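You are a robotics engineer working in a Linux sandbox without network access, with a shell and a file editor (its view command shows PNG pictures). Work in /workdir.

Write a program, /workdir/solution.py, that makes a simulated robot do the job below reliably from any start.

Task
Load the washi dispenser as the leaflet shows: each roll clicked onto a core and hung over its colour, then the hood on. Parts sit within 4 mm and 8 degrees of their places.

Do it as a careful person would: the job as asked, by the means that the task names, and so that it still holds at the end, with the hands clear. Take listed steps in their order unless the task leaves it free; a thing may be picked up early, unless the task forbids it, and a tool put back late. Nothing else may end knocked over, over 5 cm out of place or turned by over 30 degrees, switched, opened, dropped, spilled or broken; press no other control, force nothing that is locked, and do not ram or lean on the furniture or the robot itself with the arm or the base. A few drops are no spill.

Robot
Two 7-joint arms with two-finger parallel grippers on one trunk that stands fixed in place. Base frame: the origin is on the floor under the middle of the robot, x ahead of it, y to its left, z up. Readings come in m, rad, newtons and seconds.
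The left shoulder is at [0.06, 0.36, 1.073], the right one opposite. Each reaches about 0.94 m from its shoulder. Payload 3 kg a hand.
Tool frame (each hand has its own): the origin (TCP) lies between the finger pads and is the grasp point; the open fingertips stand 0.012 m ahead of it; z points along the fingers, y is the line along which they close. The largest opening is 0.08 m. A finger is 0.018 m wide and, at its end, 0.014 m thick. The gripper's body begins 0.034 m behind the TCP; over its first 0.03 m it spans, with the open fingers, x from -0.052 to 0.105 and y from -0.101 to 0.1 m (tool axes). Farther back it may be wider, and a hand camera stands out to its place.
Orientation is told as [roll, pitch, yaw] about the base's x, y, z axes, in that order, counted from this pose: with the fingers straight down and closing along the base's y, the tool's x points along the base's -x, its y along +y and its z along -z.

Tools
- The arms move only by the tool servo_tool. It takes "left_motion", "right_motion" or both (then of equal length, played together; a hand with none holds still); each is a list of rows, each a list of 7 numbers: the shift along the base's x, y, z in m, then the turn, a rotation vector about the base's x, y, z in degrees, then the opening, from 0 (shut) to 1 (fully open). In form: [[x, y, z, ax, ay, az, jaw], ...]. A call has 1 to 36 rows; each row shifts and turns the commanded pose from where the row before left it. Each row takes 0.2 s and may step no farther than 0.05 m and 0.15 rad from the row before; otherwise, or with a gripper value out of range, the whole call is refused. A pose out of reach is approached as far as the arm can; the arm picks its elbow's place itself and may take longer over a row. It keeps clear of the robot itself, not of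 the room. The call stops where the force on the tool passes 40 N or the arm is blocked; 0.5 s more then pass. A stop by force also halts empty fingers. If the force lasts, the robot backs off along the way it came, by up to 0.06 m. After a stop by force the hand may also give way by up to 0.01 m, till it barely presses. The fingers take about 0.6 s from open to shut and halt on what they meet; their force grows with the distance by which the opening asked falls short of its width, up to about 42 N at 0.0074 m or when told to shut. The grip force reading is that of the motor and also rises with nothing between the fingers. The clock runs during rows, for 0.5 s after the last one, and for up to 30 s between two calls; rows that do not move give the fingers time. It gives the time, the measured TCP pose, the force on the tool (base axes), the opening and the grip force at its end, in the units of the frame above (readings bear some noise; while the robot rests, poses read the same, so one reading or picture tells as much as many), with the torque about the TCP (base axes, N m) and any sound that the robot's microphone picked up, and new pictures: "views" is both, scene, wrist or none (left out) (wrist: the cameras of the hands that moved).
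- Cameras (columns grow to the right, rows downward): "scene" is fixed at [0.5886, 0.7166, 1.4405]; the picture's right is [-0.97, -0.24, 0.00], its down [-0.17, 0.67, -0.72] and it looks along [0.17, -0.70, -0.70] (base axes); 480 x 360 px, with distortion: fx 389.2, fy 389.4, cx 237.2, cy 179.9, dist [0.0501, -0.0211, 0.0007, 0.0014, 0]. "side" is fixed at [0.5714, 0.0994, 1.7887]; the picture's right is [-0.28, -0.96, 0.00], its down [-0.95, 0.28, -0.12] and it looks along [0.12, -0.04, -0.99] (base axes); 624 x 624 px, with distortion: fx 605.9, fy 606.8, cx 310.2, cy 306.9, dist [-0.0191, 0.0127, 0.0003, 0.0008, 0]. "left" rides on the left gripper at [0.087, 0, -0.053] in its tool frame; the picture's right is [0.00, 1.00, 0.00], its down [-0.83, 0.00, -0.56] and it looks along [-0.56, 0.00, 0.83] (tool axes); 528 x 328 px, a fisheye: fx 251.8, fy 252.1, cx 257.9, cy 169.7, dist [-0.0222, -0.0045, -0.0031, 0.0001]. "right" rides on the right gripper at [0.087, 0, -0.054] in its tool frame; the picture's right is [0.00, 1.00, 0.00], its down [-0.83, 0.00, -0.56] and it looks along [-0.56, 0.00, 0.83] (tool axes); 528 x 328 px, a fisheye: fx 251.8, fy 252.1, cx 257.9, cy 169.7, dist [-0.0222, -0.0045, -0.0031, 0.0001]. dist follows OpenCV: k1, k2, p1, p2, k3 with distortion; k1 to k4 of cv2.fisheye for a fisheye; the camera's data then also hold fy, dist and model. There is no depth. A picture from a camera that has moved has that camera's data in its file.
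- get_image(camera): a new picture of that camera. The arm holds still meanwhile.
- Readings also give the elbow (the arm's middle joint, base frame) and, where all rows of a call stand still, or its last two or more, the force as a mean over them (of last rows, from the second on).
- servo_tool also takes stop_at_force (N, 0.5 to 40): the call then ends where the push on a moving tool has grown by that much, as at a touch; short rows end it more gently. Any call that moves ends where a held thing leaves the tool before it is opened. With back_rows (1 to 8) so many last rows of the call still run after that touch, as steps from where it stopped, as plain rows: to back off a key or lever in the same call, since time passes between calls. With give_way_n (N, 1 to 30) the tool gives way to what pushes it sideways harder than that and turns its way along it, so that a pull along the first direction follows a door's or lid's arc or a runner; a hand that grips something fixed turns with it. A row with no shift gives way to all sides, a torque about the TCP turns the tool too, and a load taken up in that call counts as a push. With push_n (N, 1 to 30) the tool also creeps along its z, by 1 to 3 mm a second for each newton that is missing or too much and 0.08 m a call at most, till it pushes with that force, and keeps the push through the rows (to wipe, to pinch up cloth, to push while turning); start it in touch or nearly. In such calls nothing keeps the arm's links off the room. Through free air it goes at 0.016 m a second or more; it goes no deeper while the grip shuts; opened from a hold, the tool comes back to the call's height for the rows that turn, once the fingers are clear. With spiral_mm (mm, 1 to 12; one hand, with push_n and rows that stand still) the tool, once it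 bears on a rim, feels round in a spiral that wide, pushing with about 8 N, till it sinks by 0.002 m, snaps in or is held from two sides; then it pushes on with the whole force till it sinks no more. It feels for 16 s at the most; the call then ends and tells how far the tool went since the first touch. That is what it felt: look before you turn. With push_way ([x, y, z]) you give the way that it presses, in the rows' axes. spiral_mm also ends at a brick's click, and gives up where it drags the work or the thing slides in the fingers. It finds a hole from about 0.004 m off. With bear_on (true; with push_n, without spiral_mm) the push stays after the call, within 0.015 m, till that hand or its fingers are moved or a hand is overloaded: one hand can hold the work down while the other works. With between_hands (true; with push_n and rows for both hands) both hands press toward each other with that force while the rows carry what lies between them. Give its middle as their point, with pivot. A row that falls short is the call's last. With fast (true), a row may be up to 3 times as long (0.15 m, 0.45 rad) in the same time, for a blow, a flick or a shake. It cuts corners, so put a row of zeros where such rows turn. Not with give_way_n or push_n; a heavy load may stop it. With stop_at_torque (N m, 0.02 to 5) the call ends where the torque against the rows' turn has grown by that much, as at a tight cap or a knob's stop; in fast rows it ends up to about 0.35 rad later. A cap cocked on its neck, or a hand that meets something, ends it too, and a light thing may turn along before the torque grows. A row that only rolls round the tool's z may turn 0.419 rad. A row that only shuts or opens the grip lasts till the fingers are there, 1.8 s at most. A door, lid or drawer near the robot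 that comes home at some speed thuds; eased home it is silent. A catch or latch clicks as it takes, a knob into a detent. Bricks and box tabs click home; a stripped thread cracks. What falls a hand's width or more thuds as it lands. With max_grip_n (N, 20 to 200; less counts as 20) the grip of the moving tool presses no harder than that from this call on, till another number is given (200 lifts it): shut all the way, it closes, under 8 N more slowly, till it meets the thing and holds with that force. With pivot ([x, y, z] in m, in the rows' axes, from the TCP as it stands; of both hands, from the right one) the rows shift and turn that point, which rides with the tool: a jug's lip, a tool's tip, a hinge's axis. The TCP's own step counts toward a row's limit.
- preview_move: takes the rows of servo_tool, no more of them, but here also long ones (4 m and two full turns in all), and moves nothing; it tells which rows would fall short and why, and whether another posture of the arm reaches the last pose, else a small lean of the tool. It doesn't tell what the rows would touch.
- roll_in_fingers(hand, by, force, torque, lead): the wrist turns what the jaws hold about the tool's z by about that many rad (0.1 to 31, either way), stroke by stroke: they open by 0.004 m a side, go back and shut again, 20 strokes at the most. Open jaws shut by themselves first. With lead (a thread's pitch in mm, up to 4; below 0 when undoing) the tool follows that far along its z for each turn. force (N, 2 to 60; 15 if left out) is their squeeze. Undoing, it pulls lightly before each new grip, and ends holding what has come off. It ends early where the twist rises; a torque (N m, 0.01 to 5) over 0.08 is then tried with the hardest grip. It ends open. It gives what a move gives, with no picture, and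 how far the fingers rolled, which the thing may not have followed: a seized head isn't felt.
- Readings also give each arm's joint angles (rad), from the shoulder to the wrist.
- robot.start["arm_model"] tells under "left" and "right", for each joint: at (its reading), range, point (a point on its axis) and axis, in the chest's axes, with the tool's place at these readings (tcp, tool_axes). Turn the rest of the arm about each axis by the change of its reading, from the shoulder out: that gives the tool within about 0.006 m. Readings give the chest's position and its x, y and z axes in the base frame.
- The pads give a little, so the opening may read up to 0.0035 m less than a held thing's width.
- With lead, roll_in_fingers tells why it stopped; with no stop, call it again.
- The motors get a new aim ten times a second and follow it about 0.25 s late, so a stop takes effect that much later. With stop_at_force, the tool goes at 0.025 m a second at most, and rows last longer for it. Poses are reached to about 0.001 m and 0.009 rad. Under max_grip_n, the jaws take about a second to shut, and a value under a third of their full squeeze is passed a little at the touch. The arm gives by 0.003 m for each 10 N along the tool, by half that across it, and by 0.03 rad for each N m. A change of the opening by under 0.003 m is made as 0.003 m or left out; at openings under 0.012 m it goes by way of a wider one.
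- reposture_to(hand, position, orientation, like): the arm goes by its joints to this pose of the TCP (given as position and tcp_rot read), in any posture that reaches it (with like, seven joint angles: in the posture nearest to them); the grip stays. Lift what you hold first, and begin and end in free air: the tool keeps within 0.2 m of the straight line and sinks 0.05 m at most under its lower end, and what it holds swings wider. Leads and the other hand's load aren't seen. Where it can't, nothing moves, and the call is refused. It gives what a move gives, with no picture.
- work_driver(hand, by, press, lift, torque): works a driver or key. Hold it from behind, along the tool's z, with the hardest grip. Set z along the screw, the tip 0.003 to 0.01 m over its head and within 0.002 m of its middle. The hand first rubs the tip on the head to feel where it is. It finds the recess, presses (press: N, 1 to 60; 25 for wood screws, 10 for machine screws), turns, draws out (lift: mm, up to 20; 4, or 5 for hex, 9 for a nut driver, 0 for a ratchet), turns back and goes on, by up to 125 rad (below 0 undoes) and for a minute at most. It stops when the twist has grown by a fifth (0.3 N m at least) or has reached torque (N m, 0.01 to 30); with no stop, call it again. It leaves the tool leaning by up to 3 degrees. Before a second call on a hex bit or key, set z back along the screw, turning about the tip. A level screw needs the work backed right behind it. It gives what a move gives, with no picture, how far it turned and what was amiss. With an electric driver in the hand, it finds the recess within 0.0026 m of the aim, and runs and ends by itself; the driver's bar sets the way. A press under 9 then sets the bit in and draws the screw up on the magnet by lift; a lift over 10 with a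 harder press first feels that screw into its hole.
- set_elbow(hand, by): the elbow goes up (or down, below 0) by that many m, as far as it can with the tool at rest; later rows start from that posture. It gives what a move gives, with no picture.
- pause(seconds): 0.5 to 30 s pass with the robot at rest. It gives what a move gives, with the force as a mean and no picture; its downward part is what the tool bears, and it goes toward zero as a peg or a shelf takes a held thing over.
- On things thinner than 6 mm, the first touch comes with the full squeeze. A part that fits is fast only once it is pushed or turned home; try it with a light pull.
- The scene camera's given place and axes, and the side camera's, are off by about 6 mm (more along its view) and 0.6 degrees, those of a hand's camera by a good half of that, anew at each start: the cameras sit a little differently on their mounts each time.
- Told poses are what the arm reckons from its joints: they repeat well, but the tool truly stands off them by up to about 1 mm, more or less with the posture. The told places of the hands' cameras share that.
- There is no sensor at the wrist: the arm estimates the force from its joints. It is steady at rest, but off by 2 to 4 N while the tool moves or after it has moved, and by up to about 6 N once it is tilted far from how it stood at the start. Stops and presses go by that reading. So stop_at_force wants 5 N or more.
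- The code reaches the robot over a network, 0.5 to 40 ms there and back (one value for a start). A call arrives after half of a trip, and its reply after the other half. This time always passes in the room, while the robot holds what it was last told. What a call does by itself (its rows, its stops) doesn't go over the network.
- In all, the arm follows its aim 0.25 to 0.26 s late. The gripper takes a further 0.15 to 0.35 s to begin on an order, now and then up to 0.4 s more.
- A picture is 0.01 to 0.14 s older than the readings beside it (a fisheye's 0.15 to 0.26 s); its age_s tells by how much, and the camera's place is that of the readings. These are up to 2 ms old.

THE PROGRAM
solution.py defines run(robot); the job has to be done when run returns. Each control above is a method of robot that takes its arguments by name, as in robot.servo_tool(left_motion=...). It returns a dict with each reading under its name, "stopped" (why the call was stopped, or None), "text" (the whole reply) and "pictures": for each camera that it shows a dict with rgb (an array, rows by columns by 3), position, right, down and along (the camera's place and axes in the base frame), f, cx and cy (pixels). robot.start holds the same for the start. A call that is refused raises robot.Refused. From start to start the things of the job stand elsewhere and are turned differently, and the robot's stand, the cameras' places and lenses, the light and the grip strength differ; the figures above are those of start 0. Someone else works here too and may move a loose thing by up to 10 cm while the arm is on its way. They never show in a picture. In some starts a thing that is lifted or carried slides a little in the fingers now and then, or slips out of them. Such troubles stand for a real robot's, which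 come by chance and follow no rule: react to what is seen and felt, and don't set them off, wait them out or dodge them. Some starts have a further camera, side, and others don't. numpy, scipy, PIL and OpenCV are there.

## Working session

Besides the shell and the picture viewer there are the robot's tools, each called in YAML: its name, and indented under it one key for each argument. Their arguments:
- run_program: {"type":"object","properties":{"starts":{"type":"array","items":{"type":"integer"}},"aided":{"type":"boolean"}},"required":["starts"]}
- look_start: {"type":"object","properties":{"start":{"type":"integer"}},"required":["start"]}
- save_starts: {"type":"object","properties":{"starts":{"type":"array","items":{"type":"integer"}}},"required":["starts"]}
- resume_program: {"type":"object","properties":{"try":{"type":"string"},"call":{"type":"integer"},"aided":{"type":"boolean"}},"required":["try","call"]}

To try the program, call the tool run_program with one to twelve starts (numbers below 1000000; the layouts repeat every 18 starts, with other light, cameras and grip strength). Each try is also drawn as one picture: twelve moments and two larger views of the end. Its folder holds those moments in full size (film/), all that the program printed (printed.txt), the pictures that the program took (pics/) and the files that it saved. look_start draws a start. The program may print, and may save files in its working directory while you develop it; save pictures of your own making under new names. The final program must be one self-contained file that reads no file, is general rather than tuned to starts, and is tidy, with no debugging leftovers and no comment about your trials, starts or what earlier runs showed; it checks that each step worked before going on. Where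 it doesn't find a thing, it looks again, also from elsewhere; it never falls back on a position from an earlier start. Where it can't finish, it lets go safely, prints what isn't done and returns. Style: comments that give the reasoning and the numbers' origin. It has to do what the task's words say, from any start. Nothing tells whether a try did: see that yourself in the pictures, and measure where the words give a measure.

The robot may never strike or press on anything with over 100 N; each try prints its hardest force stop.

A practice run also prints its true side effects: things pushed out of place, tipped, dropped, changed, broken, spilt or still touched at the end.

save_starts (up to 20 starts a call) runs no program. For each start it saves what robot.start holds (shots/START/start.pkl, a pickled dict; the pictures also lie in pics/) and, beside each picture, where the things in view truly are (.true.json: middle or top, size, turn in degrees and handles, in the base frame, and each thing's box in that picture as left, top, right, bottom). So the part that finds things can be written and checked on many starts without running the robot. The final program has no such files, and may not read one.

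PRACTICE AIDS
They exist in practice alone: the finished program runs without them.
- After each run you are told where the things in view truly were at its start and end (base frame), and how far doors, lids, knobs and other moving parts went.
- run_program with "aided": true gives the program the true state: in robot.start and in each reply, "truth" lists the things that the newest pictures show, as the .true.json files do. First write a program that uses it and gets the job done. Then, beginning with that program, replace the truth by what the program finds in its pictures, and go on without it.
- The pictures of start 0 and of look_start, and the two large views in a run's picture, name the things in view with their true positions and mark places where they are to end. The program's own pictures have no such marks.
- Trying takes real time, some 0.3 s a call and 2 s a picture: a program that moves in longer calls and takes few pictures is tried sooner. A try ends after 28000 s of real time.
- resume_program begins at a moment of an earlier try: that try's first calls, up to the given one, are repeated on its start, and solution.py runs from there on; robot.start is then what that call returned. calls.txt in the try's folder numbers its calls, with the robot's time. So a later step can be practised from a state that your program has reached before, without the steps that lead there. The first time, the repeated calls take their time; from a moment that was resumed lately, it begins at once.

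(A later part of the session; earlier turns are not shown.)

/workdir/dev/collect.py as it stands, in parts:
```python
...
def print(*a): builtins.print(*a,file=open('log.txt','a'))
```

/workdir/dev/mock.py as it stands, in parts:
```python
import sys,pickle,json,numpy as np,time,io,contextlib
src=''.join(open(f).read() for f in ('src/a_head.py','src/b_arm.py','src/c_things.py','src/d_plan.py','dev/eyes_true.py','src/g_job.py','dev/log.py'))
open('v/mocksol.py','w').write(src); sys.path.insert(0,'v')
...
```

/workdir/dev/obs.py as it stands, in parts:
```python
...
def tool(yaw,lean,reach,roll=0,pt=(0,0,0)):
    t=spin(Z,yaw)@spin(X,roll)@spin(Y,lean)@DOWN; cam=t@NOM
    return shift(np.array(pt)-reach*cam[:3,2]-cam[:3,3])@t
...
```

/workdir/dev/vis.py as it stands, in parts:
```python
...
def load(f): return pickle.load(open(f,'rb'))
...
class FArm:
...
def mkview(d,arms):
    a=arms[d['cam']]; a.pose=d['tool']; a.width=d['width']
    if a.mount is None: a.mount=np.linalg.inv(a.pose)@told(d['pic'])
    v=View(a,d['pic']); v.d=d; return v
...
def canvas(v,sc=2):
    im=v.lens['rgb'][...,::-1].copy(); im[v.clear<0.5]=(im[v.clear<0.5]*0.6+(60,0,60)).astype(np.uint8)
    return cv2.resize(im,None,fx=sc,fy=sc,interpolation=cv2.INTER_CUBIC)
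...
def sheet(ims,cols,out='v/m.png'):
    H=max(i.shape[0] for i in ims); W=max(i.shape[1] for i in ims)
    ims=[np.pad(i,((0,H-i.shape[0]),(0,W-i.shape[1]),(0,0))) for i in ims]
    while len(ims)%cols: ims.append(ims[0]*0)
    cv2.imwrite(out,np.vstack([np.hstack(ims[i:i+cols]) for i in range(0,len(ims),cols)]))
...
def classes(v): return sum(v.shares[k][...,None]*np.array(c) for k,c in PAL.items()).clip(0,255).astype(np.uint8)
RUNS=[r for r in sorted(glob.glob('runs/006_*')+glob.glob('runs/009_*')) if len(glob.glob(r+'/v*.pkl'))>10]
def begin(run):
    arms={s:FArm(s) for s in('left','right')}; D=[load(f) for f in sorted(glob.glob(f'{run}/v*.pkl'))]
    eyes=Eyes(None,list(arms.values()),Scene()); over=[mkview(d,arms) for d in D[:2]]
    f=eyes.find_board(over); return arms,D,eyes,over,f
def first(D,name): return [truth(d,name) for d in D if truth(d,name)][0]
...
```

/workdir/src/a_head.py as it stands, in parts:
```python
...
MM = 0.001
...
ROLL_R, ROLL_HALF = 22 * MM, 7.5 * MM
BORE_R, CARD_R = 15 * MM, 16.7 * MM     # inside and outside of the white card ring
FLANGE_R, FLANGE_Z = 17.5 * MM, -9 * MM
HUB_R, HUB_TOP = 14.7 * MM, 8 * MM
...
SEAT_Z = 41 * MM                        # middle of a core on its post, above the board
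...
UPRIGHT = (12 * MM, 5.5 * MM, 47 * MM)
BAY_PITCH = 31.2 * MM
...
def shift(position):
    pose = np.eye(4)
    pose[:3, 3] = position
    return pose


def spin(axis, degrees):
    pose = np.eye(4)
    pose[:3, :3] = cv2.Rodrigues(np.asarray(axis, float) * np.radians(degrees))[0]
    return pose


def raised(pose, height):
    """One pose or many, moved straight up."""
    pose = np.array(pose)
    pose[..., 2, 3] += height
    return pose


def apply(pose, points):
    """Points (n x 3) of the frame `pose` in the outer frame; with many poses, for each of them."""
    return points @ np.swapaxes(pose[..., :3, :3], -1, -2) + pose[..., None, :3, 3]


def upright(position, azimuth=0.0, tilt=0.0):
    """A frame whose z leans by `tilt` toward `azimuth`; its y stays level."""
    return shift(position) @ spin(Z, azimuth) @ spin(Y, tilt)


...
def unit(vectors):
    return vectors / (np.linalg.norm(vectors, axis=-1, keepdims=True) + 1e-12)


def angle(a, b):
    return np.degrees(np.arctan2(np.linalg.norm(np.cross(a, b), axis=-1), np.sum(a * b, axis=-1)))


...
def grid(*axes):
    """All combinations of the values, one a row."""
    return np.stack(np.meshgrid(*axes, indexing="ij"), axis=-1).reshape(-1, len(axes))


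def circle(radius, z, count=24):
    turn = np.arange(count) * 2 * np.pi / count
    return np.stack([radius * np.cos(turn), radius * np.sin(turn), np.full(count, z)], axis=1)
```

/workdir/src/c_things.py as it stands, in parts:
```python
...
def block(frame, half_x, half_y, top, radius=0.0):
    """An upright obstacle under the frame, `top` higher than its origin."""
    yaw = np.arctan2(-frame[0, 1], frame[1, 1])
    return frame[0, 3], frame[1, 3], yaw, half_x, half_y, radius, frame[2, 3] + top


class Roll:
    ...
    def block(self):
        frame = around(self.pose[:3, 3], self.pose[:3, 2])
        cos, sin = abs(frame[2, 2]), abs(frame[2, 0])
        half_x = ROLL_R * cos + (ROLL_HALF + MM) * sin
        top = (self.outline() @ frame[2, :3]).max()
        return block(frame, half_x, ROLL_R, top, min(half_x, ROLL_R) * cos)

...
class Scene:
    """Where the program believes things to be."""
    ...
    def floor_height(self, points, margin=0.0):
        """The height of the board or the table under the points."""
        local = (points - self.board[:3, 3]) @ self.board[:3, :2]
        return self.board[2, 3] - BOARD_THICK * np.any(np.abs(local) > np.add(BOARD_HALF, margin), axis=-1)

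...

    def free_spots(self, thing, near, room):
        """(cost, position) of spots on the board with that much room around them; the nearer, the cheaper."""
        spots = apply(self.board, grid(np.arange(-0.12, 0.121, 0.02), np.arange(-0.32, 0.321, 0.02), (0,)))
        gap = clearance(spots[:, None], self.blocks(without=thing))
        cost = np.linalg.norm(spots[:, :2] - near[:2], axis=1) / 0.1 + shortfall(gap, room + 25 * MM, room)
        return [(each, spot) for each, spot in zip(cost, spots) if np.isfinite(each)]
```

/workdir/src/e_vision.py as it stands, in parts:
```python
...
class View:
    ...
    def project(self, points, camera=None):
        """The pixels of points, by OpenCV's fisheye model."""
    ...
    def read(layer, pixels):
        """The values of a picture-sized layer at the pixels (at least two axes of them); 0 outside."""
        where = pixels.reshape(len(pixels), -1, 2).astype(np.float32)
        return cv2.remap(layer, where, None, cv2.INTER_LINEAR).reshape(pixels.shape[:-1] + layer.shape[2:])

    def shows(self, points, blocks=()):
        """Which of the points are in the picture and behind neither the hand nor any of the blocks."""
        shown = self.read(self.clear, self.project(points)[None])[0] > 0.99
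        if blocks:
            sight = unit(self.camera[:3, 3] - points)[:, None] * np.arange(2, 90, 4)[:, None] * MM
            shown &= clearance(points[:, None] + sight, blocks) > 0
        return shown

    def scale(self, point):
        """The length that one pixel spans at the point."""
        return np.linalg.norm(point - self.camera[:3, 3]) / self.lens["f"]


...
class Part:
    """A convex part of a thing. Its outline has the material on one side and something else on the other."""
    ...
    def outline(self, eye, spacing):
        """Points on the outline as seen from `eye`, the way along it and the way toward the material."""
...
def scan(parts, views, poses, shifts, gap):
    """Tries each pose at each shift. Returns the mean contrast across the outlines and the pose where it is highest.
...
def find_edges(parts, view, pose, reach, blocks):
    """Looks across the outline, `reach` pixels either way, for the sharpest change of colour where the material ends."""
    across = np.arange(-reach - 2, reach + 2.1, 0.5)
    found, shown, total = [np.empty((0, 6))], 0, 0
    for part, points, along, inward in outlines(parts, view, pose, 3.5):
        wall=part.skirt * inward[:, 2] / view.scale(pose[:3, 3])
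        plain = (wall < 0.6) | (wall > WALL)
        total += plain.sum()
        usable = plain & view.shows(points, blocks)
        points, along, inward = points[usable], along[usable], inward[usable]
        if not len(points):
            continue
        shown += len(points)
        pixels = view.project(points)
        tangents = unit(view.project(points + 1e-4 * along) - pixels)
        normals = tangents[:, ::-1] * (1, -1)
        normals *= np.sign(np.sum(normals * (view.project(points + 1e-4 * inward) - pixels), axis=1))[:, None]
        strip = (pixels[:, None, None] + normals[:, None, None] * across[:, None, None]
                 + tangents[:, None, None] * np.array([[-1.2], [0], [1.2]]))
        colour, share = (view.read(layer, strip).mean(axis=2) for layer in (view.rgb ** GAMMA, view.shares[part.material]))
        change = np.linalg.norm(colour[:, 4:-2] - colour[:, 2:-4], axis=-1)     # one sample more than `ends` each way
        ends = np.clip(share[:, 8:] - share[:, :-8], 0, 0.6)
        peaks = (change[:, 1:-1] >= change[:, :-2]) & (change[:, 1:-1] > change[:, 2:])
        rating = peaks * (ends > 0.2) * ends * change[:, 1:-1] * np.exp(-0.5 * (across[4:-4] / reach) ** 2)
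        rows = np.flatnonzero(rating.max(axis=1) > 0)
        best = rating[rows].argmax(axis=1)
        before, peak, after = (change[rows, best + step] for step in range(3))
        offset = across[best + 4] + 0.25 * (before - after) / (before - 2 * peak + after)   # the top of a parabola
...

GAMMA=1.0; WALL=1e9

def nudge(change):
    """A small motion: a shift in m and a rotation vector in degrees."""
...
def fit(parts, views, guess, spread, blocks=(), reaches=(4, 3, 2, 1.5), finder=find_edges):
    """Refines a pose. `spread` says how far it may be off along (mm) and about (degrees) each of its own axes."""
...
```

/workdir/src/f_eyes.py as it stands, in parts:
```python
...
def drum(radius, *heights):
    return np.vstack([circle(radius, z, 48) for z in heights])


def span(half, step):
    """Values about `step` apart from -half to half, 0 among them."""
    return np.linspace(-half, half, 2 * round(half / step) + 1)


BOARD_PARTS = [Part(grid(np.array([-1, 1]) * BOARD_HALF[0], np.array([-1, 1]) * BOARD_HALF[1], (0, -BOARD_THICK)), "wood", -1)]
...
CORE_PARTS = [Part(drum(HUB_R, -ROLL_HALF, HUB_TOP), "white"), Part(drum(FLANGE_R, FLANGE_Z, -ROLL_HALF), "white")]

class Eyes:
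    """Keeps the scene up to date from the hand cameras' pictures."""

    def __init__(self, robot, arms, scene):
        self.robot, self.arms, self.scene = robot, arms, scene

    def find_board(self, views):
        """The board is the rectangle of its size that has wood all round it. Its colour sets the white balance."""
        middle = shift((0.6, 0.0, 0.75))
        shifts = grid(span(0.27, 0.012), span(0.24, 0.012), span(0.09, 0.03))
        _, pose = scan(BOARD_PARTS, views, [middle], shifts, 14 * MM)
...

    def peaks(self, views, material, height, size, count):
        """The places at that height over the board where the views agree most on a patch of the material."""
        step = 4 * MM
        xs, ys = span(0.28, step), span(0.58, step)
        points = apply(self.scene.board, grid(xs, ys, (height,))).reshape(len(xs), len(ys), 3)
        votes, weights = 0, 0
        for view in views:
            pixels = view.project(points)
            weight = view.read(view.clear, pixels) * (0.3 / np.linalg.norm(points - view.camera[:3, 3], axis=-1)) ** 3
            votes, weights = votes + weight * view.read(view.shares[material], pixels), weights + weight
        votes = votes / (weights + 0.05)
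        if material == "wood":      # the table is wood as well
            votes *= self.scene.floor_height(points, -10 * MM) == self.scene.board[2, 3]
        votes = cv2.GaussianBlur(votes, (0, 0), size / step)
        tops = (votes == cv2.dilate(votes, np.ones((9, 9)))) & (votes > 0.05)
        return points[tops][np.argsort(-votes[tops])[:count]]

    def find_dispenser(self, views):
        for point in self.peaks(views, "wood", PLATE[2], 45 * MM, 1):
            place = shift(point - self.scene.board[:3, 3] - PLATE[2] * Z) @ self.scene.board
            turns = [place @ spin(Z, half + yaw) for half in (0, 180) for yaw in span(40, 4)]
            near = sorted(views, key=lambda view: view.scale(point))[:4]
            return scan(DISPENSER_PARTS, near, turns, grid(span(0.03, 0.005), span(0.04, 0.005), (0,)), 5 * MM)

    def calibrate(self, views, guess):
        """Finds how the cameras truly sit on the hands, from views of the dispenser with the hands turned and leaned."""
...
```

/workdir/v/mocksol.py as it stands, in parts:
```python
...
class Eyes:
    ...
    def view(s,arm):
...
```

```bash
cd /workdir && python3 - <<'E'
s=open('src/e_vision.py').read()
s=s.replace('''        wall=part.skirt * inward[:, 2] / view.scale(pose[:3, 3])
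        plain = (wall < 0.6) | (wall > WALL)
''','''        plain = part.skirt * inward[:, 2] < 0.6 * view.scale(pose[:3, 3])
''').replace("\nGAMMA=1.0; WALL=1e9\n","\n").replace("view.rgb ** GAMMA","view.rgb")
open('src/e_vision.py','w').write(s)
s=open('src/f_eyes.py').read()
s=s.replace('''

class Eyes:''','''

def roll_parts(roll):
    flange = drum(FLANGE_R, -ROLL_HALF, FLANGE_Z) if roll.cored else drum(CARD_R, -ROLL_HALF)
    return [Part(drum(ROLL_R, -ROLL_HALF, ROLL_HALF), roll.colour),
            Part(drum(CARD_R, ROLL_HALF), roll.colour, side=-1, faces=1), Part(flange, roll.colour, side=-1, faces=-1)]


def nearest(views, point, count):
    """The views that show the point largest."""
    ring = circle(15 * MM, 0, 6) + point
    return sorted((view for view in views if view.shows(ring).mean() > 0.6), key=lambda view: view.scale(point))[:count]


class Eyes:''')
s=s.replace('''
TOOLN=''','''
    def find_cores(self, views):
        found = []
        for point in self.peaks(views, "white", SEAT_Z + HUB_TOP, 12 * MM, 12, on_board=True):
            near = nearest(views, point, 3)
            _, pose = scan(CORE_PARTS, near, [shift(point - HUB_TOP * Z)], grid(*[span(0.012, 0.002)] * 2, (0,)), 2 * MM)
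            found.append(fit(CORE_PARTS, near, pose, (3, 3, 0.3, 0, 0, 0)))
        return found

    def roll_at(self, roll, views, point, tilts):
        parts = roll_parts(roll)
        poses = [upright(point, azimuth, tilt) for tilt in tilts
                 for azimuth in np.linspace(0, 360, 1 + round(16 * np.sin(np.radians(tilt))), endpoint=False)]
        floor = self.scene.floor_height(point)
        poses = [raised(pose, floor - apply(pose, roll.outline())[:, 2].min()) for pose in poses]
        score, pose = scan(parts, views, poses, grid(*[span(0.018, 0.003)] * 2, (0,)), 2.5 * MM)
        found = fit(parts, views, pose, (5, 5, 5, 12, 12, 0), self.scene.screens(roll), (6, 4, 3, 2, 1.5))
        found.score=score
        return found

    def roll_near(self, roll, view, guess):
        parts = roll_parts(roll)
        score, pose = scan(parts, [view], [guess], grid(*[span(0.016, 0.002)] * 2, (0,)), 2 * MM)
        found = fit(parts, [view], pose, (3, 3, 3, 5, 5, 0), self.scene.screens(roll))
        found.score=score
        return found

    def roll_in_hand(self, roll, view, guess):
        parts = roll_parts(roll)
        axis = unit(guess[:3, 2] * (1, 0, 1))
        guess = view.tool @ shift(guess[:3, 3] * (1, 0, 1)) @ spin(Y, np.degrees(np.arctan2(axis[0], axis[2])))
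        shifts = grid(span(0.014, 0.002), (0,), span(0.014, 0.002)) @ view.tool[:3, :3].T
        score, pose = scan(parts, [view], [guess @ spin(Y, turn) for turn in span(30, 6)], shifts, 1.5 * MM)
        found = fit(parts, [view], pose, (3, 0.5, 3, 2, 6, 0), (), (6, 4, 3, 2, 1.5))
        found.score=score
        return found

TOOLN=''')
s=s.replace('def peaks(self, views, material, height, size, count):','def peaks(self, views, material, height, size, count, on_board=False):').replace('''if material == "wood":      # the table is wood as well''','if on_board:').replace('45 * MM, 1):','45 * MM, 1, on_board=True):')
open('src/f_eyes.py','w').write(s)
s=open('src/c_things.py').read()
s=s.replace('''    def free_spots(''','''    def screens(self, without=None):
        """What hides things from the cameras."""
        blocks = [block(self.dispenser, UPRIGHT[0], 3 * BAY_PITCH + UPRIGHT[1], UPRIGHT[2])]
        return blocks + [roll.block() for roll in self.rolls if roll is not without and roll.pose is not None]

    def free_spots(''')
open('src/c_things.py','w').write(s)
E
cat >> dev/vis.py <<'E'
def ready(run):
    """calibrated arms and scene; views made afresh"""
    c=f'v/cal_{run[5:]}.pkl'
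    if os.path.exists(c):
        arms={s:FArm(s) for s in('left','right')}; D=[load(f) for f in sorted(glob.glob(f'{run}/v*.pkl'))]
        eyes=Eyes(None,list(arms.values()),Scene()); m,g,eyes.scene.board,eyes.scene.dispenser=load(c)
        for s in arms: arms[s].mount=m[s]; arms[s].gains=g[s]
    else:
        arms,D,eyes,over,f=begin(run); V=[mkview(d,arms) for d in D[2:] if 'survey' in d['tag']]
        s,g=eyes.find_dispenser(V); eyes.calibrate(V,g); sc=eyes.scene
        sc.board=fit(BOARD_PARTS,over,raised(sc.board,sc.dispenser[2,3]-sc.board[2,3]),(5,5,0,0,0,1),reaches=(6,4,2)).pose
        pickle.dump(({s:a.mount for s,a in arms.items()},{s:a.gains for s,a in arms.items()},sc.board,sc.dispenser),open(c,'wb'))
    return arms,D,eyes
E
cat > v/t.py <<'E'
exec(open('dev/vis.py').read())
EC=[];ER=[]
for run in RUNS:
    arms,D,eyes=ready(run); b=np.array([*first(D,'loading')['centre'][:2],0.749]); t=time.time()
    V=[mkview(d,arms) for d in D if 'survey' in d['tag']]
    C=b+grid((-.05,.04),(.165,.243,.321),(.041,)); out=[]
    for f in eyes.find_cores(V):
        e=(f.pose[:3,3]-C)*1000; e=e[np.argmin(np.linalg.norm(e,axis=1))]
        good=np.linalg.norm(e)<6; out.append(('%.2f' if good else '[%.2f]')%f.agreement)
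        if good: EC.append(e)
    print(run[5:],'board',((eyes.scene.board[:3,3]-b)*1000).round(1),'cores',*out,'%.1fs'%(time.time()-t)); out=[]; t=time.time()
    for roll in eyes.scene.rolls:
        T=first(D,roll.colour); o=roll.colour[0]+':'
        for p in eyes.peaks(V,roll.colour,12*MM,13*MM,3):
            near=nearest(V,p,3)
            if not near: o+=' -'; continue
            f=eyes.roll_at(roll,near,p,(0,)); e=(f.pose[:3,3]-T['centre'])*1000; good=np.linalg.norm(e)<8
            o+=(' %.2f/%.2f' if good else ' [%.2f/%.2f]')%(f.score,f.agreement)
            if good:
                ER.append([*e,angle(f.pose[:3,2],Z)-T['tilt']])
                if np.abs(ER[-1]).max()>2: o+=str(np.round(ER[-1],1))
        out.append(o)
    print('    ',*out,'%.1fs'%(time.time()-t))
print('cores',len(EC),np.mean(EC,0).round(2),np.std(EC,0).round(2),np.abs(EC).max(0).round(1));print('rolls',len(ER),np.mean(ER,0).round(2),np.std(ER,0).round(2))
E
export OMP_NUM_THREADS=1 OPENBLAS_NUM_THREADS=1; python3 v/t.py
```

```text
006_start0 board [-0.8 -1.2  0.8] cores 0.56 0.58 0.51 0.57 0.65 0.59 [0.12] [0.20] [0.10] [0.22] [0.16] [0.05] 0.9s
     r: 0.72/0.73[-0.1 -0.   1.7  2.6] [0.12/0.07] o: 0.40/0.81[0.5 0.3 1.1 7.5] [0.12/0.21] [0.15/0.20] y: 0.82/0.75 [0.03/0.12] [0.08/0.04] g: 0.71/0.73[-0.4  0.1  1.8  7.7] [0.09/0.14] [0.05/0.05] b: 0.81/0.72[-0.2  0.3  2.3  4.9] [0.11/0.12] p: 0.71/0.94 [0.09/0.11] 0.8s
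006_start1 board [-0.4 -1.   0.2] cores 0.59 0.59 0.59 0.63 0.56 0.48 [0.22] [0.19] [0.24] [0.07] [0.23] [0.11] 0.8s
     r: 0.73/0.77[ 0.5 -1.1  1.7  5. ] [0.10/0.08] o: 0.85/0.77[ 0.2 -0.3  2.6  3.5] [0.10/0.21] [0.02/0.07] y: [0.03/0.09] [0.08/0.07] [0.09/0.07] g: 0.71/0.60[ 0.5 -0.3  1.2  7.5] [0.11/0.04] [0.03/0.20] b: 0.94/0.85[0.1 0.1 0.9 2.4] [0.09/0.05] p: 0.82/0.80 [0.10/0.06] 0.8s
006_start2 board [-1.1 -0.3  0.8] cores 0.61 0.61 0.66 0.60 0.52 0.60 [0.12] [0.20] [0.13] [0.03] [0.15] [0.01] 0.9s
     r: 0.68/0.80 [0.10/0.09] o: 0.88/0.85[0.1 0.1 2.3 6.2] [0.10/0.15] [0.09/0.12] y: 0.81/0.75[-0.3 -0.3  2.3  2.3] [0.03/0.14] [0.08/0.10] g: 0.68/0.73[-0.3 -0.3  2.5  6.5] [0.09/0.17] [0.05/0.18] b: 0.98/0.91 [0.09/0.12] p: 0.22/0.84[-0.1 -0.6  3.2  6. ] [0.10/0.08] 0.8s
006_start3 board [-0.2 -0.4  0.3] cores 0.61 0.54 0.67 0.51 0.62 0.64 [0.15] [0.20] [0.18] [0.21] [0.18] [0.06] 0.9s
     r: 0.89/0.96 [0.10/0.06] o: 0.89/0.84[ 2.5 -0.9 -0.3  2.8] [0.11/0.14] [0.09/0.14] y: 0.85/0.79[ 0.  -0.2  2.1  2.6] [0.08/0.05] [0.08/0.12] g: 0.76/0.75[ 0.2 -0.   1.4  5.6] [0.09/0.05] [0.06/0.13] b: 0.82/0.77[ 0.9 -0.3  0.6  2.5] [0.10/0.15] p: 0.21/0.83[ 0.  -0.4  2.7  5.2] [0.09/0.15] [0.09/0.16] 0.8s
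006_start4 board [ 0.6 -0.9  0.5] cores 0.51 0.61 0.65 0.61 0.65 0.61 [0.20] [0.14] [0.21] [0.10] [0.11] [0.11] 0.8s
     r: 0.84/0.87[ 0.1 -0.1  1.6  2.6] [0.11/0.08] [0.03/0.04] o: 0.87/0.86[-0.3  0.3  1.7  2.7] [0.11/0.12] [0.08/0.30] y: [0.08/0.07] [0.08/0.09] [0.05/0.08] g: 0.73/0.74[ 0.2 -0.6  1.8  7.1] [0.08/0.15] [0.04/0.05] b: 0.39/0.72[-0.  -1.7  1.4  3.5] [0.10/0.11] p: 0.66/0.73[-0.1 -0.7  1.7  3.7] [0.11/0.09] 0.8s
006_start5 board [ 0.1  0.3 -0.4] cores 0.63 0.53 0.61 0.69 0.60 0.59 [0.13] [0.13] [0.18] [0.17] [0.16] [0.00] 0.9s
     r: [0.07/0.08] [0.10/0.09] o: [0.12/0.16] 0.88/0.98 [0.14/0.19] y: 0.95/0.98 [0.07/0.04] [0.06/0.09] g: 0.71/0.78[ 0.4 -0.2  0.7  6. ] [0.09/0.12] [0.03/0.21] b: 0.59/0.85[0.3 0.1 0.9 2.3] [0.10/0.10] p: 0.83/0.96 [0.09/0.07] 0.8s
009_start24 board [-1.2 -1.   0.1] cores 0.59 0.58 0.50 0.64 0.59 0.58 [0.14] [0.17] [0.20] [0.15] [0.09] [0.00] 0.9s
     r: 0.58/0.95 [0.09/0.08] o: 0.82/0.87[ 0.6 -0.5  1.1  2.1] [0.12/0.10] [0.04/0.04] y: 0.12/0.59[ 1.  -1.5 -2.4 14.1] [0.08/0.09] [0.04/0.08] g: [0.05/0.19] [0.07/0.08] [0.07/0.15] b: 0.44/0.73[ 0.2 -0.1  2.2  4.9] [0.09/0.09] p: 0.78/0.76[ 1.3 -1.2  0.7  3.9] [0.09/0.12] 0.8s
009_start25 board [-1.5 -0.6  0.3] cores 0.56 0.57 0.49 0.63 0.56 0.62 [0.26] [0.06] [0.03] [0.04] [0.21] [0.13] 0.9s
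     r: [0.07/0.08] [0.12/0.06] o: 0.72/0.86[-0.7  0.6  3.7  2.1] [0.08/0.17] [0.23/0.34] y: 0.80/0.72[-0.4 -0.   2.2  2.3] [0.04/0.07] [0.09/0.09] g: 0.71/0.76[-0.3 -0.1  1.1  2.1] [0.09/0.15] [0.03/0.06] b: 0.67/0.82[-0.7 -0.8  0.   6.7] [0.10/0.15] p: 0.84/0.96 [0.09/0.11] 0.9s
009_start26 board [-0.6 -0.9  0.4] cores 0.60 0.48 0.59 0.65 0.60 0.62 [0.27] [0.18] [0.33] [0.01] [0.10] [0.11] 1.0s
     r: 0.77/0.85[-0.7 -0.1  1.8  6. ] [0.09/0.08] [0.07/0.09] o: [0.08/0.22] [0.09/0.07] 0.98/0.94 y: 0.57/0.79[0.8 0.1 0.9 3.1] [0.06/0.17] [0.10/0.08] g: 0.69/0.82[-0.6 -0.3  2.9  9.9] [0.06/0.11] [0.08/0.13] b: 0.81/0.77[ 0.7 -0.2  1.2  5.9] [0.10/0.11] [0.04/0.07] p: 0.94/0.85[0.7 0.6 1.  2. ] [0.08/0.14] [0.05/0.09] 1.0s
009_start27 board [-1.3 -0.9 -0.1] cores 0.68 0.65 0.52 0.59 0.60 0.57 [0.34] [0.33] [0.13] [0.05] [0.19] [0.07] 1.0s
     r: 0.92/0.99 [0.09/0.12] o: 0.61/0.82[-1.1  0.   3.6  8.2] [0.11/0.18] y: 0.80/0.73 [0.10/0.10] [0.04/0.08] g: 0.67/0.84 [0.09/0.16] [0.08/0.35] b: 0.62/0.83[-0.9 -0.5 -0.4  7.7] [0.08/0.06] [0.05/0.08] p: 0.69/0.75 [0.08/0.04] [0.05/0.04] 0.8s
009_start28 board [-0.6 -0.8  0.1] cores 0.61 0.55 0.49 0.68 0.58 0.57 [0.29] [0.07] [0.08] [0.08] [0.05] [0.24] 0.9s
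     r: 0.79/0.89 [0.09/0.07] o: 0.78/0.83[ 1.3 -0.9  0.6  3.5] [0.12/0.14] [0.18/0.15] y: 0.72/0.81[ 0.7 -1.5  0.5  3.5] [0.07/0.13] [0.09/0.11] g: 0.75/0.79[-0.4 -0.2  3.5  7.7] [0.08/0.05] [0.02/0.06] b: 0.60/0.55[-0.4 -0.7  2.3 11.3] [0.09/0.13] p: [0.08/0.11] [0.08/0.05] 0.8s
009_start29 board [-1.   0.5  0.2] cores 0.66 0.62 0.63 0.62 0.51 0.60 [0.20] [0.11] [0.19] [0.10] [0.09] [0.10] 0.9s
     r: 0.80/0.98 [0.09/0.04] o: 0.71/0.79[ 1.6 -0.  -0.   2.6] [0.11/0.15] [0.08/0.04] y: 0.72/0.74[-0.2  0.2  2.2  4.2] [0.06/0.15] [0.09/0.12] g: 0.71/0.85[0.  0.3 2.4 9.6] [0.10/0.22] [0.03/0.14] b: 0.95/0.91 [0.11/0.18] p: 0.73/0.83[-1.5 -2.1 -0.1  1.8] [0.08/0.05] 0.9s
009_start30 board [ 0.  -1.3  0. ] cores 0.60 0.66 0.56 0.49 0.61 0.59 [0.32] [0.25] [0.10] [0.10] [0.09] [0.03] 1.0s
     r: 0.86/0.92 [0.09/0.08] o: 0.74/0.81[ 0.3 -1.1 -1.3  9.1] [0.12/0.14] [0.08/0.08] y: 0.56/0.81[ 0.8 -0.8  0.8  2.8] [0.09/0.20] [0.08/0.12] g: 0.76/0.78[-0.2  0.   2.4  7.6] [0.05/0.05] [0.10/0.13] b: 0.65/0.78[-0.3 -0.3  0.1  6.9] [0.09/0.06] [0.03/0.03] p: 0.82/0.73[-0.  -0.3  1.2  2.8] [0.10/0.05] [0.07/0.13] 0.9s
009_start31 board [-2.1  0.2  0.2] cores 0.49 0.56 0.63 0.60 0.65 0.62 [0.07] [0.08] [0.10] [0.27] [0.15] [0.04] 1.0s
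     r: 0.78/0.91[-0.2  0.2  2.5  3. ] [0.08/0.04] o: [0.11/0.15] 0.74/0.77 [0.06/0.03] y: [0.03/0.12] 0.70/0.81[-0.5 -0.3  0.5  5.2] [0.04/0.03] g: 0.72/0.82[-0.3  0.4  1.   3. ] [0.08/0.19] [0.02/0.01] b: 0.71/0.70[-0.   0.4  3.5  7.9] [0.10/0.05] p: 0.68/0.82[-0.4  0.4  3.3  6.1] [0.08/0.03] 0.9s
009_start33 board [-0.6 -1.1  0.2] cores 0.59 0.52 0.60 0.64 0.60 0.62 [0.19] [0.19] [0.09] [0.12] [0.00] [0.00] 1.0s
     r: 0.74/0.89[ 0.6 -0.5  1.1  2.4] [0.11/0.06] [0.05/0.04] o: 0.24/0.79[ 0.7 -0.3  0.5  5.6] [0.11/0.11] [0.06/0.10] y: 0.77/0.82[0.3 0.2 2.6 4.3] [0.11/0.13] [0.05/0.04] g: 0.75/0.77[ 0.2 -0.1  1.4  4.2] [0.08/0.04] [0.03/0.07] b: 0.84/0.82[ 0.3 -1.3  0.6  3.8] [0.10/0.18] p: 0.76/0.83[-0.2 -1.2  0.8  3.4] [0.08/0.08] [0.07/0.13] 0.9s
009_start34 board [-0.8 -0.6  0.3] cores 0.59 0.60 0.54 0.64 0.63 0.59 [0.10] [0.12] [0.26] [0.08] [0.12] [0.21] 1.0s
     r: 0.36/0.72 [0.08/0.13] o: 0.92/0.86[-1.2  1.1  1.4  2.1] [0.10/0.15] [0.23/0.34] y: [0.08/0.12] 0.94/0.95 [0.05/0.14] g: 0.69/0.88[-0.6 -0.3  4.2  8. ] [0.09/0.13] [0.02/0.02] b: 0.54/0.79[-0.7 -1.2  0.8  6.2] [0.09/0.09] p: 0.78/0.86[-0.7 -0.3  0.8  2.7] [0.09/0.07] 0.9s
009_start35 board [-1.  -0.8  0.1] cores 0.61 0.51 0.53 0.60 0.56 0.55 [0.24] [0.11] [0.06] [0.06] [0.04] [0.25] 1.0s
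     r: 0.96/0.98 [0.10/0.08] o: 0.64/0.93[-0.5  0.4  0.8  2. ] [0.09/0.23] [0.08/0.10] y: [0.06/0.13] 0.25/0.74[ 2.1 -1.2 -0.1 10.4] [0.07/0.08] g: 0.72/0.78[-0.1 -0.2  2.1  5.8] [0.11/0.17] [0.05/0.04] b: [0.06/0.18] [0.09/0.05] [0.03/0.05] p: 0.89/0.76[ 1.3 -0.5  0.9  3.7] [0.09/0.10] [0.06/0.13] 1.0s
cores 102 [-0.19  0.82  0.22] [0.42 0.39 0.4 ] [1.2 2.1 1.2]
rolls 95 [ 0.04 -0.16  1.3   3.95] [0.7  0.63 1.08 2.87]
```

```bash
cd /workdir && cat > v/t.py <<'E'
exec(open('dev/vis.py').read())
ims=[]
for run,c in (('006_start1','yellow'),('006_start4','yellow'),('006_start5','red'),('009_start24','green'),('009_start25','red'),('009_start28','purple'),('009_start35','blue'),('009_start24','yellow')):
    arms,D,eyes=ready('runs/'+run); V=[mkview(d,arms) for d in D if 'survey' in d['tag']]
    T=np.array(first(D,c)['centre']); P=eyes.peaks(V,c,12*MM,13*MM,8)
    print(run,c,(T-eyes.scene.board[:3,3]).round(3),np.linalg.norm(P-T,axis=1).round(3))
    for v in sorted(V,key=lambda v:v.scale(T)+(not v.shows(T[None])[0]))[:4]:
        p=v.project(T).astype(int); a=np.pad(canvas(v,1),((50,50),(50,50),(0,0))); b=np.pad(classes(v),((50,50),(50,50),(0,0))); p=np.clip(p,0,(527,327))
        ims.append(cv2.resize(np.hstack([a[p[1]:p[1]+100,p[0]:p[0]+100],b[p[1]:p[1]+100,p[0]:p[0]+100]]),None,fx=1.7,fy=1.7))
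sheet(ims,4)
E
python3 v/t.py
```

```text
006_start1 yellow [-0.115 -0.429 -0.002] [0.496 0.029 0.456 0.106 0.113 0.609 0.156 0.122]
006_start4 yellow [-0.118 -0.428 -0.003] [0.456 0.029 0.486 0.569 0.611 0.108 0.561 0.249]
006_start5 red [ 0.189 -0.112 -0.002] [0.028 0.279]
009_start24 green [ 0.041 -0.32   0.007] [0.868 0.903 0.751 0.745 0.019 0.309 0.673 0.544]
009_start25 red [ 0.187 -0.11  -0.002] [0.033 0.279]
009_start28 purple [ 0.188 -0.091 -0.002] [0.028 0.205]
009_start35 blue [ 0.148 -0.387 -0.002] [0.034 0.377 0.281]
009_start24 yellow [ 0.177 -0.403 -0.002] [0.035 0.462 0.703 0.775 0.291 0.837 0.299 0.244]
```

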